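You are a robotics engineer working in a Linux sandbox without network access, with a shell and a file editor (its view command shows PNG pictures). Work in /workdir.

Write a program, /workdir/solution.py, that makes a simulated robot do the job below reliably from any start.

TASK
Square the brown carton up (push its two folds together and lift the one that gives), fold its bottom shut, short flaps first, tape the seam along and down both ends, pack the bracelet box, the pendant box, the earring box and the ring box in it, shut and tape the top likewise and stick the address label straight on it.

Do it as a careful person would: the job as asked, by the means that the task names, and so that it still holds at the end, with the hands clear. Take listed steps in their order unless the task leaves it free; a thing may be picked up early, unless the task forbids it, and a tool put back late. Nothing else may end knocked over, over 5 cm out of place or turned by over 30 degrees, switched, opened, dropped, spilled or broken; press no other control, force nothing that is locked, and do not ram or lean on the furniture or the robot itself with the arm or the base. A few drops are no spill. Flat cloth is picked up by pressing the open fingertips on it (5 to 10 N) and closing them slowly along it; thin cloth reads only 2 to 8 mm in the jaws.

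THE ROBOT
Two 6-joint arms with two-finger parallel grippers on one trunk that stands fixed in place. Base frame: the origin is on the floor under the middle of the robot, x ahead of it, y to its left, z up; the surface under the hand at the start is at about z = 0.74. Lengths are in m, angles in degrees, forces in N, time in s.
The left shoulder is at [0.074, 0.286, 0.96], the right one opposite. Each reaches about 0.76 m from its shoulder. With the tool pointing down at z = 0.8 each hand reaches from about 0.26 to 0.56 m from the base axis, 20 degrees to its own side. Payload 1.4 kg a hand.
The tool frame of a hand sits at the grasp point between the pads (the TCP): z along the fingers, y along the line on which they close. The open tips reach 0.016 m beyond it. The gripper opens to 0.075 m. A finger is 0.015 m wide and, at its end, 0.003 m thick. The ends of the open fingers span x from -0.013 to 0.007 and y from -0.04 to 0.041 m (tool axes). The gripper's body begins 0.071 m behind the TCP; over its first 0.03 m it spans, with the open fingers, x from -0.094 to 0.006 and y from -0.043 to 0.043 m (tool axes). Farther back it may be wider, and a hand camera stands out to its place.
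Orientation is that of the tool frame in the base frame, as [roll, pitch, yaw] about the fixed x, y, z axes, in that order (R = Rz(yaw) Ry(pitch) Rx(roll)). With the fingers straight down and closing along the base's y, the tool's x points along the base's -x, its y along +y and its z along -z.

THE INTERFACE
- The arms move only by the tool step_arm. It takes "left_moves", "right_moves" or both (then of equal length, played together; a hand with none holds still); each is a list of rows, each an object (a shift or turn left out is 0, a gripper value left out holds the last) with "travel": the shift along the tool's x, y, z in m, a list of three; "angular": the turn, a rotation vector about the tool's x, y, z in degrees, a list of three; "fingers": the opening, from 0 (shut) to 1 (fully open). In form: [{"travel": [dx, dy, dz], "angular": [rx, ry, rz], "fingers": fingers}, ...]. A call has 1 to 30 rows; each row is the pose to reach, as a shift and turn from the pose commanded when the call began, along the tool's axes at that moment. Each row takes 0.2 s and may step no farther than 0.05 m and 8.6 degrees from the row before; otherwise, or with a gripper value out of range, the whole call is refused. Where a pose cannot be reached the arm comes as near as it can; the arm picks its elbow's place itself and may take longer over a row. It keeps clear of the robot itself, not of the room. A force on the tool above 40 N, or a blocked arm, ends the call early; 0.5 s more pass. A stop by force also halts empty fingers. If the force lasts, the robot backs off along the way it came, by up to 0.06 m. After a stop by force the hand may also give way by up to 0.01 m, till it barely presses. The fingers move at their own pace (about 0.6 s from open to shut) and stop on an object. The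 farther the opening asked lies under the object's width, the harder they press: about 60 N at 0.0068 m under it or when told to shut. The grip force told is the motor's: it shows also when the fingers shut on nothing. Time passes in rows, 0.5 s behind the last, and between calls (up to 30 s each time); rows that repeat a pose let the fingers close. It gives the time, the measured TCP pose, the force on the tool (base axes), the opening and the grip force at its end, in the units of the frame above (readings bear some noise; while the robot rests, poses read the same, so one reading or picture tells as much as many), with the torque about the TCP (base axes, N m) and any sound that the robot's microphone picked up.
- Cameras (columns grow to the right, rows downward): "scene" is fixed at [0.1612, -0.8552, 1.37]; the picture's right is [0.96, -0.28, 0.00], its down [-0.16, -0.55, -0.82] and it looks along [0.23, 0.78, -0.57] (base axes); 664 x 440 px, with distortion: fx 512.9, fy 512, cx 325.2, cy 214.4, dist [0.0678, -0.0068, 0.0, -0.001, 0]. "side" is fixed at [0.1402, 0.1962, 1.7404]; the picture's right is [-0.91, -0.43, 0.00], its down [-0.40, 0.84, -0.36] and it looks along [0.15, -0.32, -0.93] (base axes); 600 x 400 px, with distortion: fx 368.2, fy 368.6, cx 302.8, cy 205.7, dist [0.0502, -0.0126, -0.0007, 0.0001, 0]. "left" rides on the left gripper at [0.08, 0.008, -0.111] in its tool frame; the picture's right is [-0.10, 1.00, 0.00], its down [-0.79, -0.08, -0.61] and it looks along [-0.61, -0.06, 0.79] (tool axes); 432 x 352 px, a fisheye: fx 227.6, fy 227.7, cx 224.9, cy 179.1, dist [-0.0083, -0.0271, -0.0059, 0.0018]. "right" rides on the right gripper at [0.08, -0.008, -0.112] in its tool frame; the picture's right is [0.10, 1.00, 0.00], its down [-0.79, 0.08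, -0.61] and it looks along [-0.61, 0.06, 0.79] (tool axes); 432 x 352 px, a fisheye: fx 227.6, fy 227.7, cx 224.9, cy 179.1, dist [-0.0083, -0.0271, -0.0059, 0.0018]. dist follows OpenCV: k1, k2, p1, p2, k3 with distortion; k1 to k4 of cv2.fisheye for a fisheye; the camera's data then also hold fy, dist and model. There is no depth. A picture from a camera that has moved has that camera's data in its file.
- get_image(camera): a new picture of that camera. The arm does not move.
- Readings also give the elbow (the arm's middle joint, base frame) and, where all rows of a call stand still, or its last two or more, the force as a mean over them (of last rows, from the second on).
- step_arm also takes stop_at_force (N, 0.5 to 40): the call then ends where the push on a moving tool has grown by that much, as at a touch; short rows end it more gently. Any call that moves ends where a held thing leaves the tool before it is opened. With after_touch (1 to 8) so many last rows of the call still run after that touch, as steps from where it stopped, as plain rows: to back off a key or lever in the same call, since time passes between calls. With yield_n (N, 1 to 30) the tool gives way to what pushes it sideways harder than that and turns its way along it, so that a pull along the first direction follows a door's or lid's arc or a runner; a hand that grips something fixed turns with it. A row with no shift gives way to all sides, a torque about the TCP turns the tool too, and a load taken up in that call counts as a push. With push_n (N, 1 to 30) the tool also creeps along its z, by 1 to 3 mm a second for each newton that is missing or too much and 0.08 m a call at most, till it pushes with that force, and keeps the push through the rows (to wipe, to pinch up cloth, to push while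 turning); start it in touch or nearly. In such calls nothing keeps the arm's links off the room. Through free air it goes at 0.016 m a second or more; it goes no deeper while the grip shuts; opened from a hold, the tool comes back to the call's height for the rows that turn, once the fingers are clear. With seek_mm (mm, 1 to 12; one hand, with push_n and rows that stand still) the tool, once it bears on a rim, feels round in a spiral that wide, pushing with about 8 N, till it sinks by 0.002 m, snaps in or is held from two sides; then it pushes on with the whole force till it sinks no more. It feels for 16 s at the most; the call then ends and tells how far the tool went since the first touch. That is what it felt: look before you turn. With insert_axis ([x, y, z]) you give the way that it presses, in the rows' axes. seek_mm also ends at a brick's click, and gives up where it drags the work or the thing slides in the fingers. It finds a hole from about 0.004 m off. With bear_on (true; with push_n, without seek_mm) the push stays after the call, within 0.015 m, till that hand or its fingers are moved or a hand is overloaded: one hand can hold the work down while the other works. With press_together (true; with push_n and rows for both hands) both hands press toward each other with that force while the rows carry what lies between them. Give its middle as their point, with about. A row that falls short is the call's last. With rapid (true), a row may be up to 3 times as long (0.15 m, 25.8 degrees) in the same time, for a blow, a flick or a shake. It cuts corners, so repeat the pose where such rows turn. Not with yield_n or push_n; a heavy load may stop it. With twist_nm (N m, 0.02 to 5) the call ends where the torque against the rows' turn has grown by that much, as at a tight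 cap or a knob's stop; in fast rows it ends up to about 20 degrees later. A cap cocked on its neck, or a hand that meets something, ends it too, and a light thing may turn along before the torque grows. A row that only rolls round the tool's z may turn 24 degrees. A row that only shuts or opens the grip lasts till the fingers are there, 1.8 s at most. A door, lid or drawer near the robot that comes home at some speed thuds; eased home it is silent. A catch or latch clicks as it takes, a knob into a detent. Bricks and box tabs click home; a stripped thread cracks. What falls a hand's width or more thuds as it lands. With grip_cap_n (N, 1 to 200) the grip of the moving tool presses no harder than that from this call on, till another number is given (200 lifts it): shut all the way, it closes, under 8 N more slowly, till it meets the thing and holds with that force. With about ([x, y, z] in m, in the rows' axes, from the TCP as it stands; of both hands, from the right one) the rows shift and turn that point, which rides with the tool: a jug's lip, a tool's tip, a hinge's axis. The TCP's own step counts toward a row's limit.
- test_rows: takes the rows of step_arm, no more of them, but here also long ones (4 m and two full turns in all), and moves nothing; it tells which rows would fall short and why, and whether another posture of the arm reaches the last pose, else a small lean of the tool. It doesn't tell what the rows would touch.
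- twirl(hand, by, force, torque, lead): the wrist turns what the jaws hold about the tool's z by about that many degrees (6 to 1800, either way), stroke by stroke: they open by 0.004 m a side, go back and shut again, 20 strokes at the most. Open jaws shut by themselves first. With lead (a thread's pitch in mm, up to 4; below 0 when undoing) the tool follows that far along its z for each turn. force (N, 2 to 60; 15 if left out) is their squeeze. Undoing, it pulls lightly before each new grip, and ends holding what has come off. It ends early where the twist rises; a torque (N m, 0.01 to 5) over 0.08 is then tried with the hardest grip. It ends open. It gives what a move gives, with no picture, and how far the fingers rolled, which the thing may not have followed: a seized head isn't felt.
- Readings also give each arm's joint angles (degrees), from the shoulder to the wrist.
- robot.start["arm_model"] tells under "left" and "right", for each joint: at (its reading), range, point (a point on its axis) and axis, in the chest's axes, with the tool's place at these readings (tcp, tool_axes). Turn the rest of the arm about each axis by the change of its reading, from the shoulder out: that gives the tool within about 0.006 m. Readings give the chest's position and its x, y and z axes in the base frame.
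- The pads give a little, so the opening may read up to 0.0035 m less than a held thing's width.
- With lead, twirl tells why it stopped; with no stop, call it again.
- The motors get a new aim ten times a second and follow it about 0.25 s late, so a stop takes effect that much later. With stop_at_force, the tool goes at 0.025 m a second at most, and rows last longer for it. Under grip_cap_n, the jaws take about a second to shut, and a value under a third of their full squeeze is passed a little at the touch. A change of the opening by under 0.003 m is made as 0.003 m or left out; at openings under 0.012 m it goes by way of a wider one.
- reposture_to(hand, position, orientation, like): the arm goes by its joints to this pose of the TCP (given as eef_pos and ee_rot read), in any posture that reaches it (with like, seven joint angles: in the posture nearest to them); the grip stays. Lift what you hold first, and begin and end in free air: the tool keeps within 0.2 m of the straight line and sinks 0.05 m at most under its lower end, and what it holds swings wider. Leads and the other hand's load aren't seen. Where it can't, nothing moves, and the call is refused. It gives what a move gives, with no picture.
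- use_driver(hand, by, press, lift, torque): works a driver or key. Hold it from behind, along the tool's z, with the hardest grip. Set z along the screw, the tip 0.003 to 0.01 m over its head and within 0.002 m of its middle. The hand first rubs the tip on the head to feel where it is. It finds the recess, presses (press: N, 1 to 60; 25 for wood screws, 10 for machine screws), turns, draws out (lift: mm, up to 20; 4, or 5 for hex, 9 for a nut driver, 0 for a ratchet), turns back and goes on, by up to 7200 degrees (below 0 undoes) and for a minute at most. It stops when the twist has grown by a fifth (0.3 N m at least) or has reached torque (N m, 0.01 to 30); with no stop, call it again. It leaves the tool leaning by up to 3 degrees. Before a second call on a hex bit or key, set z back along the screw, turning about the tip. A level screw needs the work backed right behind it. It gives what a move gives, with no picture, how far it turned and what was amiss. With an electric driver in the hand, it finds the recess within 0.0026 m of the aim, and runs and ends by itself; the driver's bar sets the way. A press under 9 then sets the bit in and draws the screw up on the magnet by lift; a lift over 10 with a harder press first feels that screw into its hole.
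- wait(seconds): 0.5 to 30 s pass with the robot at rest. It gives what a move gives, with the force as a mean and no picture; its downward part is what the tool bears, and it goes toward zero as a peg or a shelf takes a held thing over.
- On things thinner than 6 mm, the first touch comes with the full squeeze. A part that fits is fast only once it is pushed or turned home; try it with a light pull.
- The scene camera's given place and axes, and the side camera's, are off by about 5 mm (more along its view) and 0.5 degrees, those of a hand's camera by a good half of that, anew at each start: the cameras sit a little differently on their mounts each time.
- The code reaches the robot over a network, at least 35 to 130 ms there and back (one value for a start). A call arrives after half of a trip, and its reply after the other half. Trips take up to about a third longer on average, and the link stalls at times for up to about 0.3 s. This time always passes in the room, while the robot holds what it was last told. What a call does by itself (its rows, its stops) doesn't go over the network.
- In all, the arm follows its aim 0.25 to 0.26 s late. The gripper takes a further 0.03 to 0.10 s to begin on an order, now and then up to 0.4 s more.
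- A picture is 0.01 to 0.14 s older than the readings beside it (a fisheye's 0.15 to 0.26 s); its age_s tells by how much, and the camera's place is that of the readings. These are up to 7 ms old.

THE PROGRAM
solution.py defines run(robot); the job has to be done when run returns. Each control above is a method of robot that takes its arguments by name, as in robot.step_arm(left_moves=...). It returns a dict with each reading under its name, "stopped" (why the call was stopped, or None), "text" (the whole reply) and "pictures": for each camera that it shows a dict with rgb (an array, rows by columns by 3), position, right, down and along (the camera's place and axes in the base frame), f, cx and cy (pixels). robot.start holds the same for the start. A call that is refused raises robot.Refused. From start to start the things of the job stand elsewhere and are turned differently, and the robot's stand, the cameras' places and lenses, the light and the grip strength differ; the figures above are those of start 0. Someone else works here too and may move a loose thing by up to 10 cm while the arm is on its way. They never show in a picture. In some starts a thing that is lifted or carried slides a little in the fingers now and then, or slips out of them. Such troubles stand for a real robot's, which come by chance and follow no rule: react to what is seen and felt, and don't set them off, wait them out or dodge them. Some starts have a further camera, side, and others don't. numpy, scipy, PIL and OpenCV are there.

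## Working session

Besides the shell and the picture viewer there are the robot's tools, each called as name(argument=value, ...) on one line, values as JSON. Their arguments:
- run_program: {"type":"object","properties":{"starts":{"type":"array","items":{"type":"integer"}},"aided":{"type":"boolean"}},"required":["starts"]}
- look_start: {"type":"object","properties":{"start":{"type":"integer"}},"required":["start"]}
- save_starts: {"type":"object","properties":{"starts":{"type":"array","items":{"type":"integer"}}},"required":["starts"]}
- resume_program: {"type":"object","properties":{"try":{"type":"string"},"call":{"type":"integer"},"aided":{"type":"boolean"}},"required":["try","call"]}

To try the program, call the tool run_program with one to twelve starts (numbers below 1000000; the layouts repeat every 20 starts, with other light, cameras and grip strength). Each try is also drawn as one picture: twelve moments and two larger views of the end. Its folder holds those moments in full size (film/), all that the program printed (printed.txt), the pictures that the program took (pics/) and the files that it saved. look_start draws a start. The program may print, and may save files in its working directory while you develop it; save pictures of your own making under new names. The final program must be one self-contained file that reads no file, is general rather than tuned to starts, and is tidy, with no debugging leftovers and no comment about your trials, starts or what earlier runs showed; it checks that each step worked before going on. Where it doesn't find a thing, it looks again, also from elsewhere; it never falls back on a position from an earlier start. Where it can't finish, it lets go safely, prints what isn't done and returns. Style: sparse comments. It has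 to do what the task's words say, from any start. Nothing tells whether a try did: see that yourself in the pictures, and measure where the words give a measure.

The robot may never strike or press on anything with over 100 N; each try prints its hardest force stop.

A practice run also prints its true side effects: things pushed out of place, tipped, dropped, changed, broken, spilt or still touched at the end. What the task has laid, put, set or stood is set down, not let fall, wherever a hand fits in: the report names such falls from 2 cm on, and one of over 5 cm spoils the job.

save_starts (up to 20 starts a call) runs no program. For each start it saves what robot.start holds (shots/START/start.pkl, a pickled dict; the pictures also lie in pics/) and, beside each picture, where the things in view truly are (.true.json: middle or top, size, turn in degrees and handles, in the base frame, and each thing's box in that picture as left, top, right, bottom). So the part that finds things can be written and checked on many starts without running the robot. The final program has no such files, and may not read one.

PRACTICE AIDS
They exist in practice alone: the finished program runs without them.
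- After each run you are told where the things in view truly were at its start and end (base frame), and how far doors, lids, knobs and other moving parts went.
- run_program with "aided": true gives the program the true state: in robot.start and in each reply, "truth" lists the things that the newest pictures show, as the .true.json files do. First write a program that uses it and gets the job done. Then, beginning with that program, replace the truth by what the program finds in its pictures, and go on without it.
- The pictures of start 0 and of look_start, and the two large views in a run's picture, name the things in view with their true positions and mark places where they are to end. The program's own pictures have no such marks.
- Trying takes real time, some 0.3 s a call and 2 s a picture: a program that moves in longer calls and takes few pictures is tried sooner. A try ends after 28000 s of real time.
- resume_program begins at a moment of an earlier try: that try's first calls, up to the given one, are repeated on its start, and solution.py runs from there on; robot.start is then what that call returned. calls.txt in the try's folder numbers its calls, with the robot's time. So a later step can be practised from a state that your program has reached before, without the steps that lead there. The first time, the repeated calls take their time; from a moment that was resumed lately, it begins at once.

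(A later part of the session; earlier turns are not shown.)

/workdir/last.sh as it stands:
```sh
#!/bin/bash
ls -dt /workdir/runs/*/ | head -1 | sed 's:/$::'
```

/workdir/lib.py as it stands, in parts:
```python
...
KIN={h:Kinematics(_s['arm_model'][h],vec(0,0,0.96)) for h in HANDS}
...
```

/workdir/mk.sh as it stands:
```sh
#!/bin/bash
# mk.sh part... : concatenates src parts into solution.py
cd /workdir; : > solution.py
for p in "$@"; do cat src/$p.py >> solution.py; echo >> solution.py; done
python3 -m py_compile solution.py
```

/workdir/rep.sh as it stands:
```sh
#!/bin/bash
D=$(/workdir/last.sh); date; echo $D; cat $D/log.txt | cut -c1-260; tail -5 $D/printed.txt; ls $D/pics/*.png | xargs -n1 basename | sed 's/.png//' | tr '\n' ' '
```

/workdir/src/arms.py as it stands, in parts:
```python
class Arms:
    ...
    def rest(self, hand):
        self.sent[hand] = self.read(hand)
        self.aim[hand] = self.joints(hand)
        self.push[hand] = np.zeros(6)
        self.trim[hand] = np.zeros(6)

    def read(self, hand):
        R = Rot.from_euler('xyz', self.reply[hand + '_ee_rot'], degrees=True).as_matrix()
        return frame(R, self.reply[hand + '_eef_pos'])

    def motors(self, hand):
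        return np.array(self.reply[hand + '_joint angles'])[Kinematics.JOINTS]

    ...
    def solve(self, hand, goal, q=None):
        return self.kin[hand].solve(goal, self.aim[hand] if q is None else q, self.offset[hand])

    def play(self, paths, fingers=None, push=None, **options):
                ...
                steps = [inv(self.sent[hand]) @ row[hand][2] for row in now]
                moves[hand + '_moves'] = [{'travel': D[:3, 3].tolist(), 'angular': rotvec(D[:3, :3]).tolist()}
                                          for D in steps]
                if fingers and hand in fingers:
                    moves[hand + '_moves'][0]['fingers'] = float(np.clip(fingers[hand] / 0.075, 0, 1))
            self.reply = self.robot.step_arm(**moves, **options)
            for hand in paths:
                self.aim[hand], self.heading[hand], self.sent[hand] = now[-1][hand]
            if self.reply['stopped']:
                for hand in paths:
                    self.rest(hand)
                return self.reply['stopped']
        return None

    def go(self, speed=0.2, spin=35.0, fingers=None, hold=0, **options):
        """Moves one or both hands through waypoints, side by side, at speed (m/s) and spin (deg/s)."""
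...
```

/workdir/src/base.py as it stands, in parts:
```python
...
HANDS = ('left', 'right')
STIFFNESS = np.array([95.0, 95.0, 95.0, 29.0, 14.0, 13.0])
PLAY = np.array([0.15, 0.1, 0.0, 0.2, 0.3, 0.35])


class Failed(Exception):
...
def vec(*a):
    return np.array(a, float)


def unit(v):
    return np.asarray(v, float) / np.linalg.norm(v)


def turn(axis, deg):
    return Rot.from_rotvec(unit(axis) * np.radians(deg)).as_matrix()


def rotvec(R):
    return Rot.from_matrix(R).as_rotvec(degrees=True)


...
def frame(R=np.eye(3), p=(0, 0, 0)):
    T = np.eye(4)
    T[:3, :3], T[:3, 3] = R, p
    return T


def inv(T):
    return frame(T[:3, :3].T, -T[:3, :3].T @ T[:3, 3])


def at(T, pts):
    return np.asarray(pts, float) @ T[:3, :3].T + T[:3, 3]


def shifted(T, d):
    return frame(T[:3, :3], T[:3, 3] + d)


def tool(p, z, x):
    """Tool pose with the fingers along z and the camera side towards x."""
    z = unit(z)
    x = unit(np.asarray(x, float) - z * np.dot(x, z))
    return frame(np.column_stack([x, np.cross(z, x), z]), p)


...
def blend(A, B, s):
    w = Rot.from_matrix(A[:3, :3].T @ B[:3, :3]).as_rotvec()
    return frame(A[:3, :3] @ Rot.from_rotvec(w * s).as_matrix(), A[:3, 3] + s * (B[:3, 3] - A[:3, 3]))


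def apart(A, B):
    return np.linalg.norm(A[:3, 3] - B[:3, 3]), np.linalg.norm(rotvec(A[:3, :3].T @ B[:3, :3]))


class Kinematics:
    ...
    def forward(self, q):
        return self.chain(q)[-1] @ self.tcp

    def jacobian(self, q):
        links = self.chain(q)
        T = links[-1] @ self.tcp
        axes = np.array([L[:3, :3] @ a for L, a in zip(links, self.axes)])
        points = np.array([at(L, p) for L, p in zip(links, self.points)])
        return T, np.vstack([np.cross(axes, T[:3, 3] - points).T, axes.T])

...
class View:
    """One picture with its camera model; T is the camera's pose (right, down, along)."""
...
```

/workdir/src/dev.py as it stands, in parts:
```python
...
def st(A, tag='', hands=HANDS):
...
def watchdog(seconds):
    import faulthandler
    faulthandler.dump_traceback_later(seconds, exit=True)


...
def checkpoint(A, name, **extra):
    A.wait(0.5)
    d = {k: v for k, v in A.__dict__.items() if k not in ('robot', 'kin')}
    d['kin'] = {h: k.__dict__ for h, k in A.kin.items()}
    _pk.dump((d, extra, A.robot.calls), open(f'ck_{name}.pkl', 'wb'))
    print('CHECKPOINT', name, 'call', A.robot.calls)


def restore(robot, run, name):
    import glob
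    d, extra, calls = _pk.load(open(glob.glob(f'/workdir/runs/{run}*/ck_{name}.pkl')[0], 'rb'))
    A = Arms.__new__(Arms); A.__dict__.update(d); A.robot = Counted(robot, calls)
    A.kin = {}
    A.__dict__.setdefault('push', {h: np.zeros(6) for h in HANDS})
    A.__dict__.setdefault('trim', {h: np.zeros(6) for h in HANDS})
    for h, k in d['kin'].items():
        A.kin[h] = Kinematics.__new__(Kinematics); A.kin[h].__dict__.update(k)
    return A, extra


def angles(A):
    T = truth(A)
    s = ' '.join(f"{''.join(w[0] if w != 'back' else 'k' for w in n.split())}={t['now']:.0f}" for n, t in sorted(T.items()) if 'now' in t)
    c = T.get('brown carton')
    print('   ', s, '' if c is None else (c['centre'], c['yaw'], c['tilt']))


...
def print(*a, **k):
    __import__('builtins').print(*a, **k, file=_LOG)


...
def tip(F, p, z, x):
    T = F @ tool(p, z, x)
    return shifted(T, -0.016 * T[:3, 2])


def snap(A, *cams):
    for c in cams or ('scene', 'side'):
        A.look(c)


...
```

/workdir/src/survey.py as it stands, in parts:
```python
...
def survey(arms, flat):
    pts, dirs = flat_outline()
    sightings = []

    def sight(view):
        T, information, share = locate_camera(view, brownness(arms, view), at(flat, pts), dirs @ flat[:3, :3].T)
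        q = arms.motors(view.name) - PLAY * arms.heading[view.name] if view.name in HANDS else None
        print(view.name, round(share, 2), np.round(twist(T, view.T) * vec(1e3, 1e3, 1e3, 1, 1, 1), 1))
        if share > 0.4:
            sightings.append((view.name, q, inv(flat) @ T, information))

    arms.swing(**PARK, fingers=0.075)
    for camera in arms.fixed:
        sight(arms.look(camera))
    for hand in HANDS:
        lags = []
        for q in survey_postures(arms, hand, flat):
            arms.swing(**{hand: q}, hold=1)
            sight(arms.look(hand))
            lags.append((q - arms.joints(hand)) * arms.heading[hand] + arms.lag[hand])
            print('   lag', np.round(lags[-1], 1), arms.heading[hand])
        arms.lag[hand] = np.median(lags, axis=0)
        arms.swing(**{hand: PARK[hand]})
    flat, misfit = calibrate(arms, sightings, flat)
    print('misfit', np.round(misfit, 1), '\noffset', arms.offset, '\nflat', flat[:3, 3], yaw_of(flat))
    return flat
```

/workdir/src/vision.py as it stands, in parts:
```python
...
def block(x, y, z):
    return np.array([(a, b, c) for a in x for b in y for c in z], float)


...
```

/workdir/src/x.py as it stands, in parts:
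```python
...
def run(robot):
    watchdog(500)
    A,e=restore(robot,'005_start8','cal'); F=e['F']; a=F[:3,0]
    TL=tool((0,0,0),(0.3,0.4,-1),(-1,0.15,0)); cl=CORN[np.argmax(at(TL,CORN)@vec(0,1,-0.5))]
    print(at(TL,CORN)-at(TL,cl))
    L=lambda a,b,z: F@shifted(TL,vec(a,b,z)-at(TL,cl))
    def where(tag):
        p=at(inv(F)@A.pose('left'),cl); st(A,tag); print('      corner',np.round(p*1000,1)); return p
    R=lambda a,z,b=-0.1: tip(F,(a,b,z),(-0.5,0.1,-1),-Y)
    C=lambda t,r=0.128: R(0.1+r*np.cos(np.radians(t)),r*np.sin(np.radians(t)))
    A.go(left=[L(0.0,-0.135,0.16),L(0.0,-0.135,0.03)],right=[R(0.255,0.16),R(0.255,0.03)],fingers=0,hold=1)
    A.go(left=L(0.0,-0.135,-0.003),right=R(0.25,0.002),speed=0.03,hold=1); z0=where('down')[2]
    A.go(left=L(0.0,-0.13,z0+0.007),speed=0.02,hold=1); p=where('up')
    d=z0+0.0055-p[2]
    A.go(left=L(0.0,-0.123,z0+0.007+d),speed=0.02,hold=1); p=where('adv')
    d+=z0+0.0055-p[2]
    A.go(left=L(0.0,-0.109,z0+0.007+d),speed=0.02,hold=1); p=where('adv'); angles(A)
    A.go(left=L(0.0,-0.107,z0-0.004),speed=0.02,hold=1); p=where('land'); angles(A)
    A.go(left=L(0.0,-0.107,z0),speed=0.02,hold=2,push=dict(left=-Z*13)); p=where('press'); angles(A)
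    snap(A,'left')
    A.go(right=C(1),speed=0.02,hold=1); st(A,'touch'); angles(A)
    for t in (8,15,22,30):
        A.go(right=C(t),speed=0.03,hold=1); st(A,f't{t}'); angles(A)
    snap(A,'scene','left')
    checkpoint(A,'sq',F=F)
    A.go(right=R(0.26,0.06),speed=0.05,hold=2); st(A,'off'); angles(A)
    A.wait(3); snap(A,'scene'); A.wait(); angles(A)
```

```bash
cd /workdir
python3 - <<'E'
s=open('/workdir/src/arms.py').read()
s=s.replace("""            if self.reply['stopped']:
                for hand in paths:
                    self.rest(hand)
                return self.reply['stopped']
""","""            stop = self.reply['stopped'] or next((k for k in self.reply if 'out of reach' in k), None)
            if stop:
                for hand in paths:
                    self.rest(hand)
                return stop
""")
open('/workdir/src/arms.py','w').write(s)
s=open('/workdir/src/x.py').read()
s=s.replace("    A.go(left=[L(0.0,-0.135,0.16)","    A.go(left=L(0.0,-0.135,0.16),right=R(0.255,0.16),fingers=0)\n    A.go(left=[L(0.0,-0.135,0.16)")
open('/workdir/src/x.py','w').write(s)
E
./mk.sh base arms vision survey dev x
```

```text
(no output)
```

resume_program(try="005_start8", call=34, aided=true)

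```text
start 8: the program ran to its end; ended at 86 s after 21 calls; force stops 0; side effects: parcel left bottom is still touched; picture: runs/020_start8/film.png
truly, at the start (base frame, m): brown carton middle [0.415, -0.17, 0.742], turned -90.0 degrees; bracelet box middle [0.6, -0.24, 0.753], turned -88.0 degrees; brown carton inside top [0.373, -0.17, 0.813], turned -90.0 degrees; pendant box middle [0.588, -0.088, 0.755], turned -180.0 degrees; earring box middle [0.335, 0.187, 0.754], turned 80.0 degrees; ring box middle [0.381, 0.097, 0.759], turned 13.0 degrees; address label middle [0.548, 0.035, 0.815], turned -90.0 degrees; care box middle [0.425, 0.405, 0.755], turned -90.0 degrees; brown carton left bottom flap middle [0.335, -0.14, 0.748], turned to 0.0 degrees (shut 90.0, open 0.0); brown carton front bottom flap middle [0.331, -0.17, 0.742], turned to 0.0 degrees (shut 90.0, open 0.0); brown carton left wall middle [0.415, -0.14, 0.748], turned to 2.0 degrees (shut 90.0, open 0.0); brown carton back bottom flap middle [0.331, -0.31, 0.751], turned to 0.0 degrees (shut 90.0, open 0.0); brown carton right bottom flap middle [0.335, -0.34, 0.744], turned to -0.0 degrees (shut 90.0, open 0.0); brown carton back wall middle [0.415, -0.31, 0.751], turned to 178.0 degrees (shut 90.0, open 0.0); brown carton left top flap middle [0.495, -0.14, 0.748], turned to 0.0 degrees (shut 90.0, open 0.0); brown carton right wall middle [0.415, -0.34, 0.744], turned to 2.0 degrees (shut 90.0, open 0.0)
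truly, at the end (base frame, m): brown carton middle [0.419, -0.171, 0.742], turned -89.0 degrees; bracelet box middle [0.6, -0.24, 0.753], turned -88.0 degrees; brown carton inside top [0.377, -0.172, 0.814], turned -89.0 degrees; pendant box middle [0.588, -0.088, 0.755], turned -180.0 degrees; earring box middle [0.335, 0.187, 0.754], turned 80.0 degrees; ring box middle [0.381, 0.097, 0.759], turned 13.0 degrees; address label middle [0.548, 0.035, 0.815], turned -90.0 degrees; brown carton front bottom flap middle [0.335, -0.173, 0.742], turned to -0.3 degrees (shut 90.0, open 0.0); brown carton left bottom flap middle [0.339, -0.142, 0.748], turned to 0.8 degrees (shut 90.0, open 0.0); brown carton right bottom flap middle [0.342, -0.342, 0.745], turned to 0.9 degrees (shut 90.0, open 0.0); brown carton left wall middle [0.419, -0.141, 0.748], turned to 2.0 degrees (shut 90.0, open 0.0); brown carton back bottom flap middle [0.338, -0.312, 0.751], turned to -0.8 degrees (shut 90.0, open 0.0); brown carton back wall middle [0.421, -0.311, 0.751], turned to 178.0 degrees (shut 90.0, open 0.0); red tape gun middle [0.449, -0.523, 0.769], turned 5.0 degrees; brown carton left top flap middle [0.498, -0.14, 0.748], turned to 0.0 degrees (shut 90.0, open 0.0); brown carton front top flap middle [0.503, -0.17, 0.742], turned to 0.4 degrees (shut 90.0, open 0.0)
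truly, parts that move: brown carton left bottom flap turns from 90 (shut) to 0 (open) degrees: 0 at the start, 0 to 1 on the way, 0.8 at the end; brown carton front bottom flap turns from 90 (shut) to 0 (open) degrees: 0 at the start, -0.5 to 0 on the way, -0.3 at the end; brown carton left wall turns from 90 (shut) to 0 (open) degrees: 2 at the start, 2 to 2 on the way, 2 at the end; brown carton back bottom flap turns from 90 (shut) to 0 (open) degrees: 0 at the start, -1.4 to 0 on the way, -0.8 at the end; brown carton right bottom flap turns from 90 (shut) to 0 (open) degrees: -0 at the start, -0 to 1.7 on the way, 0.9 at the end; brown carton back wall turns from 90 (shut) to 0 (open) degrees: 178 at the start, 178 to 178 on the way, 178 at the end; brown carton left top flap turns from 90 (shut) to 0 (open) degrees: 0 at the start, 0 to 0 on the way, 0 at the end; brown carton right wall turns from 90 (shut) to 0 (open) degrees: 2 at the start, 2 to 2 on the way, 2 at the end
```

```bash
cd /workdir && ./rep.sh
```

```text
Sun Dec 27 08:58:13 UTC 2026
/workdir/runs/020_start8
[[ 0.0108 -0.0073  0.0003]
 [ 0.0114 -0.0028  0.0023]
 [-0.0007 -0.0045 -0.002 ]
 [ 0.      0.      0.    ]]
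[61.8] down stop=None | l p[ 0.265 -0.166  0.763] lag[-1  3 11] 0.6d F[-1  2  8] w0.0 | r p[ 0.31  -0.426  0.76 ] lag[-4 -2  4] 0.5d F[-2 -3  7] w0.0
      corner [  -3.1 -135.7    8.1]
[63.8] up stop=None | l p[ 0.268 -0.166  0.764] lag[-3  3 -6] 0.9d F[-2  2 -4] w0.0 | r p[ 0.31  -0.426  0.76 ] lag[-4 -2  4] 0.4d F[-1 -4  7] w0.0
      corner [  -3.6 -132.4    9.5]
[65.2] adv stop=None | l p[ 0.276 -0.17   0.773] lag[-2 -1 -1] 0.9d F[-1  0 -3] w0.0 | r p[ 0.31  -0.426  0.76 ] lag[-4 -2  4] 0.4d F[ 0 -4  7] w0.0
      corner [   1.  -124.8   18.4]
[66.8] adv stop=None | l p[ 0.288 -0.172  0.774] lag[-4 -3  4] 0.8d F[-6 12  2] w0.0 | r p[ 0.31  -0.426  0.76 ] lag[-4 -2  4] 0.4d F[ 0 -4  7] w0.0
      corner [   3.6 -113.3   18.8]
    kbf=0 kw=178 fbf=-0 lbf=0 lw=2 rbf=-0 rtf=-0 rw=2 ([0.415, -0.17, 0.742], -90.0, 0)
[68.3] land stop=None | l p[ 0.29  -0.174  0.773] lag[-4 -5 14] 0.8d F[-6 12  6] w0.0 | r p[ 0.31  -0.426  0.76 ] lag[-4 -2  4] 0.4d F[ 0 -4  7] w0.0
      corner [   5.4 -111.3   18.4]
    kbf=0 kw=178 fbf=-0 lbf=0 ltf=0 lw=2 rbf=-0 rw=2 ([0.417, -0.173, 0.742], -90.0, 0)
[69.5] press stop=None | l p[ 0.287 -0.175  0.77 ] lag[-7 -6  7] 1.3d F[-4  3 12] w0.0 | r p[ 0.31  -0.426  0.76 ] lag[-4 -2  4] 0.5d F[-1 -4  7] w0.0
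      corner [   6.6 -114.2   15.2]
    kbf=0 kw=178 fbf=-0 lbf=0 ltf=0 lw=2 rbf=-0 rw=2 ([0.417, -0.173, 0.742], -90.0, 0)
[71.7] touch stop=None | l p[ 0.287 -0.176  0.77 ] lag[-7 -7  7] 1.4d F[-4  3 13] w0.0 | r p[ 0.313 -0.417  0.76 ] lag[  0 -15   4] 2.8d F[  2 -10   2] w0.0
    kbf=0 kw=178 fbf=-0 lbf=1 lw=2 rbf=-0 rtf=-0 rw=2 ([0.417, -0.173, 0.742], -90.0, 0)
[73.1] t8 stop=None | l p[ 0.288 -0.175  0.77 ] lag[-6 -6  7] 1.3d F[-4  3 13] w0.0 | r p[ 0.315 -0.417  0.763] lag[  2 -17  -9] 3.6d F[ 2 -7 -6] w0.0
    kbf=-1 kw=178 fbf=-0 lbf=1 lw=2 rbf=2 rtf=-0 rw=2 ([0.418, -0.172, 0.742], -90.0, 0)
[74.5] t15 stop=None | l p[ 0.288 -0.175  0.77 ] lag[-6 -6  7] 1.3d F[-3  3 13] w0.0 | r p[ 0.312 -0.4    0.784] lag[-1 -3 -4] 0.6d F[ 2 -4 -3] w0.0
    kbf=-1 kw=178 fbf=-0 lbf=1 lw=2 rbf=1 rtf=0 rw=2 ([0.419, -0.171, 0.742], -89.0, 0)
[76.0] t22 stop=None | l p[ 0.288 -0.175  0.769] lag[-6 -6  7] 1.3d F[-4  4 14] w0.0 | r p[ 0.311 -0.394  0.8  ] lag[-2 -1 -2] 0.5d F[ 4 -5 -3] w0.0
    kbf=-1 kw=178 fbf=-0 lbf=1 ltf=0 lw=2 rbf=1 rtf=0 rw=2 ([0.419, -0.171, 0.742], -89.0, 0)
[77.4] t30 stop=None | l p[ 0.289 -0.175  0.769] lag[-5 -6  7] 1.2d F[-4  4 12] w0.0 | r p[ 0.31  -0.385  0.815] lag[-2  0 -3] 0.5d F[ 5 -5 -3] w0.0
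    kbf=-1 kw=178 fbf=-0 ftf=0 lbf=1 ltf=0 lw=2 rbf=1 rw=2 ([0.419, -0.171, 0.742], -89.0, 0)
CHECKPOINT sq call 51
[80.8] off stop=None | l p[ 0.289 -0.175  0.769] lag[-5 -6  7] 1.2d F[-3  4 13] w0.0 | r p[ 0.315 -0.433  0.814] lag[1 0 0] 0.2d F[-4  5  1] w0.0
    kbf=-1 kw=178 fbf=-0 lbf=1 ltf=0 lw=2 rbf=1 rw=2 ([0.419, -0.171, 0.742], -89.0, 0)
    kbf=-1 ktf=0 kw=178 fbf=-0 ftf=0 lbf=1 ltf=0 lw=2 ([0.419, -0.171, 0.742], -89.0, 0)
056_left 063_scene 064_left 069_scene 
```

```bash
cd /workdir && cat > src/y.py <<'E'
def run(robot):
    watchdog(900)
    A,e=restore(robot,'005_start8','cal'); F=e['F']; a=F[:3,0]
    rng=np.random.default_rng(1); log=[]
    W={h:A.lag[h]+PLAY for h in HANDS}; print(W)
    head={h:np.zeros(6) for h in HANDS}
    def move(goal,n,hold):
        mv={}; out={}
        for h in HANDS:
            m=A.motors(h); pred=m.copy(); T0=A.kin[h].forward(m); rows=[]; q=m
            for i in range(n+hold):
                q=A.kin[h].solve(blend(T0,goal[h],min(1,(i+1)/n)),q)[0]
                d=q-pred; go=np.abs(d)>0.08
                head[h]=np.where(go,np.sign(d),head[h]); pred=np.where(go,q,pred)
                c=q+W[h]*head[h]; T=A.kin[h].forward(c); D=inv(A.sent[h])@T
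                rows.append({'travel':D[:3,3].tolist(),'angular':rotvec(D[:3,:3]).tolist()})
            mv[h+'_moves']=rows; A.sent[h]=T; out[h]=[m,q,c,head[h].copy()]
        A.reply=A.robot.step_arm(**mv)
        for h in HANDS: out[h].append(A.motors(h))
        log.append((n,hold,out))
    for k in range(8):
        base={h:tool((rng.uniform(0.3,0.42),s*rng.uniform(0.1,0.3),rng.uniform(0.87,0.92)),(rng.uniform(0,0.5),rng.uniform(-0.3,0.3),-1),turn(Z,rng.uniform(-40,40))@-X) for h,s in (('left',1),('right',-1))}
        move(base,12,1)
        for j in range(9):
            d=rng.choice([0.004,0.008,0.015,0.03])
            goal={h:shifted(A.read(h),unit(rng.normal(size=3)+(base[h][:3,3]-A.read(h)[:3,3])*40)*d) for h in HANDS}
            move(goal,int(rng.choice([2,4])),int(rng.choice([0,1,3])))
    _pk.dump(log,open('id.pkl','wb'))
E
./mk.sh base arms vision survey dev y
```

```text
(no output)
```

resume_program(try="005_start8", call=34)

```text
start 8: the program ran to its end; ended at 190 s after 80 calls; force stops 0; side effects: none; picture: runs/021_start8/film.png
truly, at the start (base frame, m): brown carton middle [0.415, -0.17, 0.742], turned -90.0 degrees; bracelet box middle [0.6, -0.24, 0.753], turned -88.0 degrees; brown carton inside top [0.373, -0.17, 0.813], turned -90.0 degrees; pendant box middle [0.588, -0.088, 0.755], turned -180.0 degrees; earring box middle [0.335, 0.187, 0.754], turned 80.0 degrees; ring box middle [0.381, 0.097, 0.759], turned 13.0 degrees; address label middle [0.548, 0.035, 0.815], turned -90.0 degrees; care box middle [0.425, 0.405, 0.755], turned -90.0 degrees; brown carton left bottom flap middle [0.335, -0.14, 0.748], turned to 0.0 degrees (shut 90.0, open 0.0); brown carton front bottom flap middle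 [0.331, -0.17, 0.742], turned to 0.0 degrees (shut 90.0, open 0.0); brown carton left wall middle [0.415, -0.14, 0.748], turned to 2.0 degrees (shut 90.0, open 0.0); brown carton back bottom flap middle [0.331, -0.31, 0.751], turned to 0.0 degrees (shut 90.0, open 0.0); brown carton right bottom flap middle [0.335, -0.34, 0.744], turned to -0.0 degrees (shut 90.0, open 0.0); brown carton back wall middle [0.415, -0.31, 0.751], turned to 178.0 degrees (shut 90.0, open 0.0); brown carton left top flap middle [0.495, -0.14, 0.748], turned to 0.0 degrees (shut 90.0, open 0.0); brown carton right wall middle [0.415, -0.34, 0.744], turned to 2.0 degrees (shut 90.0, open 0.0)
truly, at the end (base frame, m): brown carton middle [0.415, -0.17, 0.742], turned -90.0 degrees; bracelet box middle [0.6, -0.24, 0.753], turned -88.0 degrees; brown carton inside top [0.373, -0.17, 0.813], turned -90.0 degrees; pendant box middle [0.588, -0.088, 0.755], turned -180.0 degrees; earring box middle [0.335, 0.187, 0.754], turned 80.0 degrees; ring box middle [0.381, 0.097, 0.759], turned 13.0 degrees; address label middle [0.548, 0.035, 0.815], turned -90.0 degrees; brown carton back bottom flap middle [0.331, -0.31, 0.751], turned to 0.0 degrees (shut 90.0, open 0.0); brown carton back wall middle [0.415, -0.31, 0.751], turned to 178.0 degrees (shut 90.0, open 0.0); brown carton right bottom flap middle [0.335, -0.34, 0.744], turned to -0.0 degrees (shut 90.0, open 0.0); brown carton right wall middle [0.415, -0.34, 0.744], turned to 2.0 degrees (shut 90.0, open 0.0); brown carton front bottom flap middle [0.331, -0.17, 0.742], turned to 0.0 degrees (shut 90.0, open 0.0); brown carton left bottom flap middle [0.335, -0.14, 0.748], turned to 0.0 degrees (shut 90.0, open 0.0); brown carton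 left wall middle [0.415, -0.14, 0.748], turned to 2.0 degrees (shut 90.0, open 0.0); brown carton back top flap middle [0.499, -0.31, 0.751], turned to 0.0 degrees (shut 90.0, open 0.0); brown carton right top flap middle [0.495, -0.34, 0.744], turned to -0.0 degrees (shut 90.0, open 0.0)
truly, parts that move: brown carton left bottom flap turns from 90 (shut) to 0 (open) degrees: 0 at the start, 0 to 0 on the way, 0 at the end; brown carton front bottom flap turns from 90 (shut) to 0 (open) degrees: 0 at the start, 0 to 0 on the way, 0 at the end; brown carton left wall turns from 90 (shut) to 0 (open) degrees: 2 at the start, 2 to 2 on the way, 2 at the end; brown carton back bottom flap turns from 90 (shut) to 0 (open) degrees: 0 at the start, 0 to 0 on the way, 0 at the end; brown carton right bottom flap turns from 90 (shut) to 0 (open) degrees: -0 at the start, -0 to -0 on the way, -0 at the end; brown carton back wall turns from 90 (shut) to 0 (open) degrees: 178 at the start, 178 to 178 on the way, 178 at the end; brown carton left top flap turns from 90 (shut) to 0 (open) degrees: 0 at the start, 0 to 0 on the way, 0 at the end; brown carton right wall turns from 90 (shut) to 0 (open) degrees: 2 at the start, 2 to 2 on the way, 2 at the end
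```

```bash
cd /workdir && cat $(./last.sh)/log.txt | cut -c1-400; cat > an1.py <<'E'
exec(open('lib.py').read())
import builtins; print=builtins.print
log=pickle.load(open(sys.argv[1]+'/id.pkl','rb'))
for h in HANDS:
    n=np.array([l[0] for l in log]); hold=np.array([l[1] for l in log])
    m,q,c,hd,r=[np.array([l[2][h][i] for l in log]) for i in range(5)]
    err=np.array([KIN[h].forward(a)[:3,3]-KIN[h].forward(b)[:3,3] for a,b in zip(r,q)])*1000
    print(h,'tip rms',np.sqrt((err**2).mean(0)).round(1),'mean',err.mean(0).round(1))
    for j in range(6):
        s=f' J{j+1}'
        prev=np.r_[0,hd[:-1,j]]
        for d in (1,-1):
            for name,sel in (('rev',prev!=d),('on',prev==d)):
                for nm,lo,hi in (('s',0.1,0.6),('L',0.6,99)):
                    k=sel&((q-m)[:,j]*d>lo)&((q-m)[:,j]*d<=hi)
                    o=(c-r)[k,j]
                    s+=f' | {d:+d}{name}{nm} {o.mean():+.2f}~{o.std():.2f}({k.sum()})' if k.sum() else ' | -'
        print(s)
E
python3 an1.py $(./last.sh)
```

```text
{'left': array([0.2616, 1.2454, 1.1655, 1.0776, 1.322 , 0.7605]), 'right': array([0.4571, 1.1357, 0.9117, 1.0071, 0.8639, 1.1805])}
left tip rms [1.7 2.  2.1] mean [-0.9  0.8 -1.6]
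 J1 | +1revs +0.23~0.10(11) | +1revL +0.59~0.14(10) | +1ons +0.55~0.10(5) | +1onL +0.53~0.16(15) | -1revs -0.22~0.12(9) | -1revL -0.45~0.16(12) | -1ons -0.37~0.08(3) | -1onL -0.39~0.17(11)
 J2 | +1revs +1.06~0.14(6) | +1revL +0.93~0.28(15) | +1ons +0.97~0.16(6) | +1onL +0.82~0.12(9) | -1revs -1.34~0.10(8) | -1revL -1.24~0.66(15) | -1ons -1.41~0.17(9) | -1onL -1.30~0.15(11)
 J3 | +1revs +0.94~0.20(2) | +1revL +1.01~0.16(17) | +1ons +0.86~0.34(2) | +1onL +0.82~0.17(11) | -1revs -1.02~0.11(2) | -1revL -1.15~0.17(18) | -1ons -1.14~0.26(7) | -1onL -1.20~0.17(18)
 J4 | +1revs +0.74~0.12(4) | +1revL +0.87~0.13(15) | +1ons +0.88~0.15(6) | +1onL +0.98~0.22(19) | -1revs -0.97~0.13(4) | -1revL -1.09~0.18(16) | - | -1onL -0.95~0.28(12)
 J5 | +1revs +0.90~0.16(9) | +1revL +0.99~0.09(5) | +1ons +0.90~0.26(7) | +1onL +1.11~0.12(4) | -1revs -0.99~0.19(9) | -1revL -1.03~0.16(7) | -1ons -0.84~0.19(6) | -1onL -0.97~0.09(3)
 J6 | +1revs +0.66~0.13(9) | +1revL +0.80~0.24(11) | +1ons +0.69~0.15(8) | +1onL +0.81~0.19(11) | -1revs -0.49~0.11(6) | -1revL -0.58~0.21(15) | -1ons -0.57~0.16(5) | -1onL -0.51~0.15(9)
right tip rms [1.6 1.2 2. ] mean [-1.2 -0.5 -1.3]
 J1 | +1revs +0.49~0.04(5) | +1revL +0.54~0.13(16) | +1ons +0.60~0.10(9) | +1onL +0.55~0.14(8) | -1revs -0.42~0.09(6) | -1revL -0.49~0.15(15) | -1ons -0.44~0.08(6) | -1onL -0.49~0.20(9)
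 J2 | +1revs +0.78~0.15(5) | +1revL +1.10~0.26(13) | +1ons +1.03~0.19(7) | +1onL +1.05~0.32(13) | -1revs -1.10~0.09(4) | -1revL -1.33~0.70(15) | -1ons -1.22~0.20(7) | -1onL -1.04~0.30(13)
 J3 | +1revs +0.74~0.10(8) | +1revL +0.81~0.20(14) | +1ons +0.63~0.17(2) | +1onL +0.81~0.20(11) | -1revs -1.07~0.16(6) | -1revL -1.13~0.32(17) | -1ons -1.11~0.22(8) | -1onL -1.28~0.32(14)
 J4 | +1revs +0.79~0.19(4) | +1revL +1.06~0.25(17) | +1ons +0.79~0.18(4) | +1onL +1.03~0.25(15) | -1revs -0.99~0.08(6) | -1revL -0.93~0.30(15) | -1ons -0.95~0.10(6) | -1onL -1.14~0.13(9)
 J5 | +1revs +0.68~0.12(7) | +1revL +0.92~0.23(4) | +1ons +0.67~0.11(5) | +1onL +0.82~0.10(2) | -1revs -0.68~0.17(9) | -1revL -0.68~0.08(2) | -1ons -0.72~0.07(5) | -1onL -0.91~0.16(4)
 J6 | +1revs +0.97~0.06(5) | +1revL +1.14~0.24(15) | +1ons +0.92~0.15(10) | +1onL +0.96~0.24(8) | -1revs -0.85~0.16(6) | -1revL -0.93~0.21(15) | -1ons -0.84~0.14(6) | -1onL -0.92~0.14(10)
```

```bash
cd /workdir
cat > src/arms.py <<'E'
class Arms:
    """Moves the hands by true poses, making up for the joints' offsets, friction and softness."""

    def __init__(self, robot):
        self.robot, self.reply = robot, robot.start
        start = robot.start
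        self.kin = {h: Kinematics(start['arm_model'][h], vec(*start['chest position'])) for h in HANDS}
        self.offset = {h: np.zeros(6) for h in HANDS}
        self.mount = {h: inv(self.read(h)) @ View(start['pictures'][h]).T for h in HANDS}
        self.fixed = {c: View(p).T for c, p in start['pictures'].items() if c not in HANDS}
        self.drag = {h: DRAG.copy() for h in HANDS}
        self.heading = {h: np.zeros(6) for h in HANDS}
        self.sent, self.aim, self.push, self.trim = {}, {}, {}, {}
        for hand in HANDS:
            self.rest(hand)

    def rest(self, hand):
        self.sent[hand] = self.read(hand)
        self.aim[hand] = self.joints(hand)
        self.push[hand] = np.zeros(6)
        self.trim[hand] = np.zeros(6)

    def read(self, hand):
        R = Rot.from_euler('xyz', self.reply[hand + '_ee_rot'], degrees=True).as_matrix()
        return frame(R, self.reply[hand + '_eef_pos'])

    def motors(self, hand):
        return np.array(self.reply[hand + '_joint angles'])[Kinematics.JOINTS]

    def joints(self, hand):
        return self.motors(hand) + self.offset[hand] - PLAY * self.heading[hand]

    def pose(self, hand):
        return self.kin[hand].forward(self.joints(hand))

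    def told(self, hand):
        return self.kin[hand].forward(self.aim[hand])

    def width(self, hand):
        return self.reply[hand + '_grip_width']

    def force(self, hand):
        return vec(*self.reply[hand + '_ft_force'])

    def look(self, camera):
        view = View(self.robot.get_image(camera=camera)['pictures'][camera])
        view.name = camera
        view.T = self.pose(camera) @ self.mount[camera] if camera in HANDS else self.fixed[camera]
        view.hands = {h: (self.joints(h), self.width(h)) for h in HANDS}
        return view

    def wait(self, seconds=0.5):
        self.reply = self.robot.wait(seconds=seconds)

    def solve(self, hand, goal, q=None):
        return self.kin[hand].solve(goal, self.aim[hand] if q is None else q, self.offset[hand])

    def commands(self, hand, path, push):
        """For each point of a joint path: the point, the joints' headings and the pose to ask of the motors."""
        kin, heading, reached, out = self.kin[hand], self.heading[hand], self.joints(hand), []
        for i, q in enumerate(path):
            moving = np.abs(q - reached) > 0.15
            heading, reached = np.where(moving, np.sign(q - reached), heading), np.where(moving, q, reached)
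            self.trim[hand] = self.trim[hand] * np.exp(-np.abs(q - (path[i - 1] if i else self.aim[hand])).max() / 25)
            wrench = self.push[hand] + (push - self.push[hand]) * (i + 1) / len(path)
            motor = q - self.offset[hand] + self.trim[hand] + np.degrees(kin.jacobian(q)[1].T @ wrench / STIFFNESS)
            motor += heading * (PLAY + np.where(heading > 0, *self.drag[hand]))
            out.append((q, heading, kin.forward(np.clip(motor, kin.limits[:, 0] + 0.5, kin.limits[:, 1] - 0.5))))
        self.push[hand] = push
        return out

    def play(self, paths, fingers=None, push=None, **options):
        """Runs lists of joint angles, one a row; returns why the motion stopped, or None."""
        n = max(len(p) for p in paths.values())
        push = {h: np.r_[push[h], 0, 0, 0][:6] if push and h in push else self.push[h] for h in paths}
        plan = {h: self.commands(h, p + p[-1:] * (n - len(p)), push[h]) for h, p in paths.items()}
        rows, last = [], dict(self.sent)
        for i in range(n):
            parts = 1 + int(max(max(apart(last[h], plan[h][i][2]) / vec(0.048, 8.2)) for h in paths))
            rows += [{h: (*plan[h][i][:2], blend(last[h], plan[h][i][2], (k + 1) / parts)) for h in paths}
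                     for k in range(parts)]
            last = {h: plan[h][i][2] for h in paths}
        while rows:
            count = len(rows) if len(rows) <= 30 else min(30, len(rows) - 6)
            count = next((i for i in range(1, count) for h in paths if apart(self.sent[h], rows[i][h][2])[1] > 160), count)
            now, rows = rows[:count], rows[count:]
            moves = {}
            for hand in paths:
                steps = [inv(self.sent[hand]) @ row[hand][2] for row in now]
                moves[hand + '_moves'] = [{'travel': D[:3, 3].tolist(), 'angular': rotvec(D[:3, :3]).tolist()}
                                          for D in steps]
                if fingers and hand in fingers:
                    moves[hand + '_moves'][0]['fingers'] = float(np.clip(fingers[hand] / 0.075, 0, 1))
            self.reply = self.robot.step_arm(**moves, **options)
            for hand in paths:
                self.aim[hand], self.heading[hand], self.sent[hand] = now[-1][hand]
            stop = self.reply['stopped'] or next((k for k in self.reply if 'out of reach' in k), None)
            if stop:
                for hand in paths:
                    self.rest(hand)
                return stop
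        return None

    def learn(self, hand, rate=0.25):
        """Refines the joints' friction from where a move through free air has ended."""
        error = np.clip((self.aim[hand] - self.joints(hand)) * self.heading[hand], -0.6, 0.6)
        self.drag[hand] += rate * error * np.array([self.heading[hand] > 0, self.heading[hand] < 0])

    def correct(self, *hands):
        """Carries what the last move through free air fell short by into the following moves."""
        for hand in hands:
            self.trim[hand] = self.trim[hand] + 0.8 * np.clip(self.aim[hand] - self.joints(hand), -2, 2)

    def go(self, speed=0.2, spin=35.0, fingers=None, hold=0, **options):
        """Moves one or both hands through waypoints, side by side, at speed (m/s) and spin (deg/s)."""
        ways = {h: options.pop(h) for h in HANDS if h in options}
        ways = {h: [self.told(h)] + (list(w) if isinstance(w, list) else [w]) for h, w in ways.items()}
        legs = max(len(w) for w in ways.values()) - 1
        ways = {h: w + w[-1:] * (legs + 1 - len(w)) for h, w in ways.items()}
        cost = [max(max(apart(w[i], w[i + 1]) / vec(speed, spin)) for w in ways.values()) / 0.2 + 1e-6
                for i in range(legs)]
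        ends = np.r_[0, np.cumsum(cost)]
        marks = np.interp(np.linspace(0, ends[-1], int(np.ceil(ends[-1])) + 1)[1:], ends, np.arange(legs + 1))
        index = np.minimum(marks.astype(int), legs - 1)
        paths = {}
        for hand, w in ways.items():
            path = [self.aim[hand]]
            for i, s in zip(index, marks):
                q, miss = self.solve(hand, blend(w[i], w[i + 1], s - i), path[-1])
                path.append(q)
                if miss > 0.004:
                    print('MISS', hand, round(miss, 3), np.round(q))
            paths[hand] = path[1:] + path[-1:] * hold
        if fingers is not None and not isinstance(fingers, dict):
            fingers = dict.fromkeys(ways, fingers)
        return self.play(paths, fingers, **options)

    def swing(self, rate=40.0, fingers=None, hold=0, **goals):
        """Moves straight in joint space to joint angles, or through a list of them."""
        paths = {}
        for hand, way in goals.items():
            path = [self.aim[hand]]
            for q in way if isinstance(way, list) else [way]:
                n = 1 + int(np.abs((q - path[-1]) * vec(1.3, 1.3, 1, 1, 1, 0.8)).max() / rate / 0.2)
                path += list(np.linspace(path[-1], q, n + 1)[1:])
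            paths[hand] = path[1:] + path[-1:] * hold
        if fingers is not None and not isinstance(fingers, dict):
            fingers = dict.fromkeys(goals, fingers)
        return self.play(paths, fingers)

    def grip(self, hand, opening, **options):
        return self.play({hand: [self.aim[hand]]}, {hand: opening}, **options)

E
python3 - <<'E'
s=open('/workdir/src/base.py').read()
s=s.replace("PLAY = np.array([0.15, 0.1, 0.0, 0.2, 0.3, 0.35])\n","PLAY = np.array([0.15, 0.1, 0.0, 0.2, 0.3, 0.35])\nDRAG = np.array([[0.5, 0.97, 0.87, 0.93, 0.9, 0.85], [0.45, 1.25, 1.17, 1.0, 0.87, 0.75]])\n")
open('/workdir/src/base.py','w').write(s)
s=open('/workdir/src/dev.py').read()
s=s.replace("""    for h, k in d['kin'].items():""","""    A.__dict__.setdefault('drag', {h: DRAG.copy() for h in HANDS})
    for h, k in d['kin'].items():""")
open('/workdir/src/dev.py','w').write(s)
s=open('/workdir/src/survey.py').read()
s=s.replace("""        lags = []
""","").replace("""            lags.append((q - arms.joints(hand)) * arms.heading[hand] + arms.lag[hand])
            print('   lag', np.round(lags[-1], 1), arms.heading[hand])
        arms.lag[hand] = np.median(lags, axis=0)
""","""            arms.learn(hand)
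""")
open('/workdir/src/survey.py','w').write(s)
E
cat > src/x.py <<'E'
CORN=block((-0.005,0.007),(-0.0025,0.0025),(0.016,))
def run(robot):
    watchdog(500)
    A,e=restore(robot,'005_start8','cal'); F=e['F']; a=F[:3,0]
    TL=tool((0,0,0),(0.3,0.4,-1),(-1,0.15,0)); cl=CORN[np.argmax(at(TL,CORN)@vec(0,1,-0.5))]
    L=lambda a,b,z: F@shifted(TL,vec(a,b,z)-at(TL,cl))
    def where(tag):
        p=at(inv(F)@A.pose('left'),cl); st(A,tag); print('      corner',np.round(p*1000,1)); return p
    R=lambda a,z,b=-0.1: tip(F,(a,b,z),(-0.5,0.1,-1),-Y)
    C=lambda t,r=0.128: R(0.1+r*np.cos(np.radians(t)),r*np.sin(np.radians(t)))
    A.go(left=L(0.0,-0.135,0.16),right=R(0.255,0.16),fingers=0)
    A.go(left=L(0.0,-0.135,0.03),right=R(0.255,0.03),hold=1); where('above')
    A.go(left=L(0.0,-0.135,-0.002),right=R(0.25,0.002),speed=0.03,hold=1); z0=where('down')[2]-0.002
    line=lambda s: L(0.0,-0.1175+s*0.9,z0+0.008-s*0.35)
    A.go(left=line(-0.035),speed=0.05,hold=1); where('start')
    A.go(left=line(-0.012),speed=0.03,hold=1); where('mid'); A.correct('left')
    A.go(left=line(0.008),speed=0.02,hold=1); p=where('adv'); angles(A)
    A.go(left=L(0.0,-0.107,z0),speed=0.02,hold=1); p=where('land'); angles(A)
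    A.go(left=L(0.0,p[1],z0+0.002),speed=0.02,hold=2,push=dict(left=-Z*12)); p=where('press'); angles(A)
    snap(A,'left')
    A.go(right=C(1),speed=0.02,hold=1); st(A,'touch'); angles(A)
    for t in (8,15,22,30):
        A.go(right=C(t),speed=0.03,hold=1); st(A,f't{t}'); angles(A)
    snap(A,'scene','left')
    checkpoint(A,'sq',F=F)
    A.go(right=R(0.26,0.06),speed=0.05,hold=2); st(A,'off'); angles(A)
    A.wait(3); snap(A,'scene'); A.wait(); angles(A)
E
./mk.sh base arms vision survey dev x
```

```text
(no output)
```

resume_program(try="005_start8", call=34, aided=true)

```text
start 8: the program ran to its end; ended at 84 s after 21 calls; force stops 0; side effects: parcel left bottom is still touched; picture: runs/022_start8/film.png
truly, at the start (base frame, m): brown carton middle [0.415, -0.17, 0.742], turned -90.0 degrees; bracelet box middle [0.6, -0.24, 0.753], turned -88.0 degrees; brown carton inside top [0.373, -0.17, 0.813], turned -90.0 degrees; pendant box middle [0.588, -0.088, 0.755], turned -180.0 degrees; earring box middle [0.335, 0.187, 0.754], turned 80.0 degrees; ring box middle [0.381, 0.097, 0.759], turned 13.0 degrees; address label middle [0.548, 0.035, 0.815], turned -90.0 degrees; care box middle [0.425, 0.405, 0.755], turned -90.0 degrees; brown carton left bottom flap middle [0.335, -0.14, 0.748], turned to 0.0 degrees (shut 90.0, open 0.0); brown carton front bottom flap middle [0.331, -0.17, 0.742], turned to 0.0 degrees (shut 90.0, open 0.0); brown carton left wall middle [0.415, -0.14, 0.748], turned to 2.0 degrees (shut 90.0, open 0.0); brown carton back bottom flap middle [0.331, -0.31, 0.751], turned to 0.0 degrees (shut 90.0, open 0.0); brown carton right bottom flap middle [0.335, -0.34, 0.744], turned to -0.0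 degrees (shut 90.0, open 0.0); brown carton back wall middle [0.415, -0.31, 0.751], turned to 178.0 degrees (shut 90.0, open 0.0); brown carton left top flap middle [0.495, -0.14, 0.748], turned to 0.0 degrees (shut 90.0, open 0.0); brown carton right wall middle [0.415, -0.34, 0.744], turned to 2.0 degrees (shut 90.0, open 0.0)
truly, at the end (base frame, m): brown carton middle [0.417, -0.164, 0.742], turned -89.0 degrees; bracelet box middle [0.6, -0.24, 0.753], turned -88.0 degrees; brown carton inside top [0.375, -0.165, 0.814], turned -89.0 degrees; pendant box middle [0.588, -0.088, 0.755], turned -180.0 degrees; earring box middle [0.335, 0.187, 0.754], turned 80.0 degrees; ring box middle [0.381, 0.097, 0.759], turned 13.0 degrees; address label middle [0.548, 0.035, 0.815], turned -90.0 degrees; brown carton front bottom flap middle [0.333, -0.166, 0.742], turned to -0.4 degrees (shut 90.0, open 0.0); brown carton left bottom flap middle [0.337, -0.135, 0.748], turned to 0.8 degrees (shut 90.0, open 0.0); brown carton right bottom flap middle [0.341, -0.335, 0.745], turned to 1.1 degrees (shut 90.0, open 0.0); brown carton left wall middle [0.417, -0.134, 0.748], turned to 2.0 degrees (shut 90.0, open 0.0); brown carton back bottom flap middle [0.337, -0.305, 0.752], turned to -1.2 degrees (shut 90.0, open 0.0); brown carton back wall middle [0.421, -0.303, 0.751], turned to 178.0 degrees (shut 90.0, open 0.0); red tape gun middle [0.449, -0.523, 0.769], turned 5.0 degrees; brown carton left top flap middle [0.496, -0.132, 0.748], turned to -0.0 degrees (shut 90.0, open 0.0); brown carton front top flap middle [0.501, -0.162, 0.742], turned to 0.5 degrees (shut 90.0, open 0.0)
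truly, parts that move: brown carton left bottom flap turns from 90 (shut) to 0 (open) degrees: 0 at the start, 0 to 1 on the way, 0.8 at the end; brown carton front bottom flap turns from 90 (shut) to 0 (open) degrees: 0 at the start, -0.6 to 0 on the way, -0.4 at the end; brown carton left wall turns from 90 (shut) to 0 (open) degrees: 2 at the start, 2 to 2 on the way, 2 at the end; brown carton back bottom flap turns from 90 (shut) to 0 (open) degrees: 0 at the start, -1.2 to 0 on the way, -1.2 at the end; brown carton right bottom flap turns from 90 (shut) to 0 (open) degrees: -0 at the start, -0 to 1.1 on the way, 1.1 at the end; brown carton back wall turns from 90 (shut) to 0 (open) degrees: 178 at the start, 178 to 178 on the way, 178 at the end; brown carton left top flap turns from 90 (shut) to 0 (open) degrees: 0 at the start, 0 to 0 on the way, -0 at the end; brown carton right wall turns from 90 (shut) to 0 (open) degrees: 2 at the start, 2 to 2 on the way, 2 at the end
```

```bash
cd /workdir && ./rep.sh
```

```text
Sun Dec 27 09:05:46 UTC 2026
/workdir/runs/022_start8
   TEXT 36 left hand out of reach, approached as far as the arm can: row 4 (row 4: the arm would meet the robot's body; short by 0.006 m and 0.0 degrees)
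[59.7] above stop=None | l p[ 0.261 -0.166  0.791] lag[0 0 0] 0.0d F[ 1 -1  3] w0.0 | r p[ 0.307 -0.425  0.786] lag[0 0 0] 0.0d F[ 1 -1  2] w0.0
      corner [  -3.6 -139.6   36.7]
   TEXT 37 left hand out of reach, approached as far as the arm can: row 1 (row 1: the arm would meet the robot's body; short by 0.017 m and 2.0 degrees)
[60.5] down stop=None | l p[ 0.261 -0.173  0.793] lag[0 0 0] 0.0d F[ 1 -2  3] w0.0 | r p[ 0.309 -0.427  0.774] lag[0 0 0] 0.0d F[0 1 3] w0.0
      corner [   4.  -140.2   38. ]
   TEXT 38 left hand out of reach, approached as far as the arm can: row 1 (row 1: the arm would meet the robot's body; short by 0.018 m and 1.0 degrees)
[61.4] start stop=None | l p[ 0.264 -0.173  0.791] lag[0 0 0] 0.0d F[ 1 -2  2] w0.0 | r p[ 0.31  -0.427  0.773] lag[ 1  0 -1] 0.4d F[1 0 4] w0.0
      corner [   3.5 -137.1   36.4]
[62.8] mid stop=None | l p[ 0.273 -0.166  0.792] lag[  0   3 -11] 0.9d F[-1  0 -3] w0.0 | r p[ 0.31  -0.428  0.773] lag[ 2 -1 -1] 0.5d F[1 1 4] w0.0
      corner [  -3.2 -128.1   37.7]
[64.7] adv stop=None | l p[ 0.291 -0.167  0.797] lag[0 2 1] 1.1d F[-5 12  2] w0.0 | r p[ 0.309 -0.428  0.773] lag[ 1 -1 -1] 0.5d F[0 2 2] w0.0
      corner [  -1.8 -109.9   42.2]
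    kbf=0 kw=178 fbf=0 lbf=0 lw=2 rbf=-0 rtf=-0 rw=2 ([0.415, -0.17, 0.742], -90.0, 0)
[65.9] land stop=None | l p[ 0.295 -0.167  0.791] lag[1 2 0] 1.1d F[-5 11  2] w0.0 | r p[ 0.309 -0.428  0.773] lag[ 1 -1 -1] 0.5d F[1 1 4] w0.0
      corner [  -2.4 -105.4   36. ]
    kbf=0 kw=178 fbf=0 lbf=0 ltf=0 lw=2 rbf=-0 rw=2 ([0.415, -0.17, 0.742], -90.0, 0)
[67.2] press stop=None | l p[ 0.29  -0.161  0.772] lag[ -6   8 -20] 2.9d F[-3  7  6] w0.0 | r p[ 0.309 -0.428  0.773] lag[ 1 -1 -1] 0.5d F[0 0 2] w0.0
      corner [  -8.8 -111.8   17.3]
    kbf=0 kw=178 fbf=-0 lbf=0 ltf=0 lw=2 rbf=-0 rw=2 ([0.415, -0.17, 0.742], -90.0, 0)
[69.7] touch stop=None | l p[ 0.29  -0.161  0.773] lag[ -6   8 -20] 2.7d F[-4  7  6] w0.0 | r p[ 0.309 -0.416  0.76 ] lag[ -5 -14   3] 1.5d F[  0 -11  15] w0.0
    kbf=0 kw=178 fbf=-0 lbf=0 ltf=0 lw=2 rbf=-0 rw=2 ([0.415, -0.17, 0.742], -90.0, 0)
[71.1] t8 stop=None | l p[ 0.289 -0.159  0.772] lag[ -6  10 -21] 3.1d F[-4  6  8] w0.0 | r p[ 0.31  -0.412  0.76 ] lag[ -3 -11 -12] 2.2d F[ 4 -9 -4] w0.0
    kbf=0 kw=178 fbf=-0 lbf=0 ltf=0 lw=2 rbf=0 rw=2 ([0.415, -0.167, 0.742], -90.0, 0)
[72.6] t15 stop=None | l p[ 0.291 -0.158  0.772] lag[ -5  11 -20] 3.1d F[-3  6  7] w0.0 | r p[ 0.316 -0.399  0.78 ] lag[ 3 -2 -7] 1.4d F[-2 -1 -3] w0.0
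    kbf=-1 kw=178 fbf=-1 lbf=1 lw=2 rbf=1 rtf=0 rw=2 ([0.417, -0.164, 0.742], -89.0, 0)
[74.0] t22 stop=None | l p[ 0.291 -0.158  0.772] lag[ -4  11 -20] 3.1d F[-3  7  7] w0.0 | r p[ 0.315 -0.395  0.796] lag[ 2 -2 -6] 1.3d F[ 0 -3 -4] w0.0
    kbf=-1 kw=178 fbf=-0 lbf=1 ltf=-0 lw=2 rbf=1 rw=2 ([0.417, -0.164, 0.742], -89.0, 0)
[75.4] t30 stop=None | l p[ 0.291 -0.158  0.772] lag[ -4  11 -20] 3.1d F[-2  7  8] w0.0 | r p[ 0.309 -0.384  0.809] lag[-4  1 -9] 0.8d F[ 5 -4 -3] w0.0
    kbf=-1 kw=178 fbf=-0 ftf=0 lbf=1 ltf=-0 lw=2 rbf=1 rw=2 ([0.417, -0.164, 0.742], -89.0, 0)
CHECKPOINT sq call 51
[78.8] off stop=None | l p[ 0.292 -0.158  0.773] lag[ -4  11 -20] 3.1d F[-3  6  8] w0.0 | r p[ 0.314 -0.434  0.807] lag[ 1  0 -7] 1.0d F[-4  6  1] w0.0
    kbf=-1 ktf=0 kw=178 fbf=-0 ftf=0 lbf=1 ltf=-0 lw=2 ([0.417, -0.164, 0.742], -89.0, 0)
    kbf=-1 ktf=0 kw=178 fbf=-0 ftf=0 lbf=1 ltf=-0 lw=2 ([0.417, -0.164, 0.742], -89.0, 0)
055_left 063_scene 064_left 069_scene 
```

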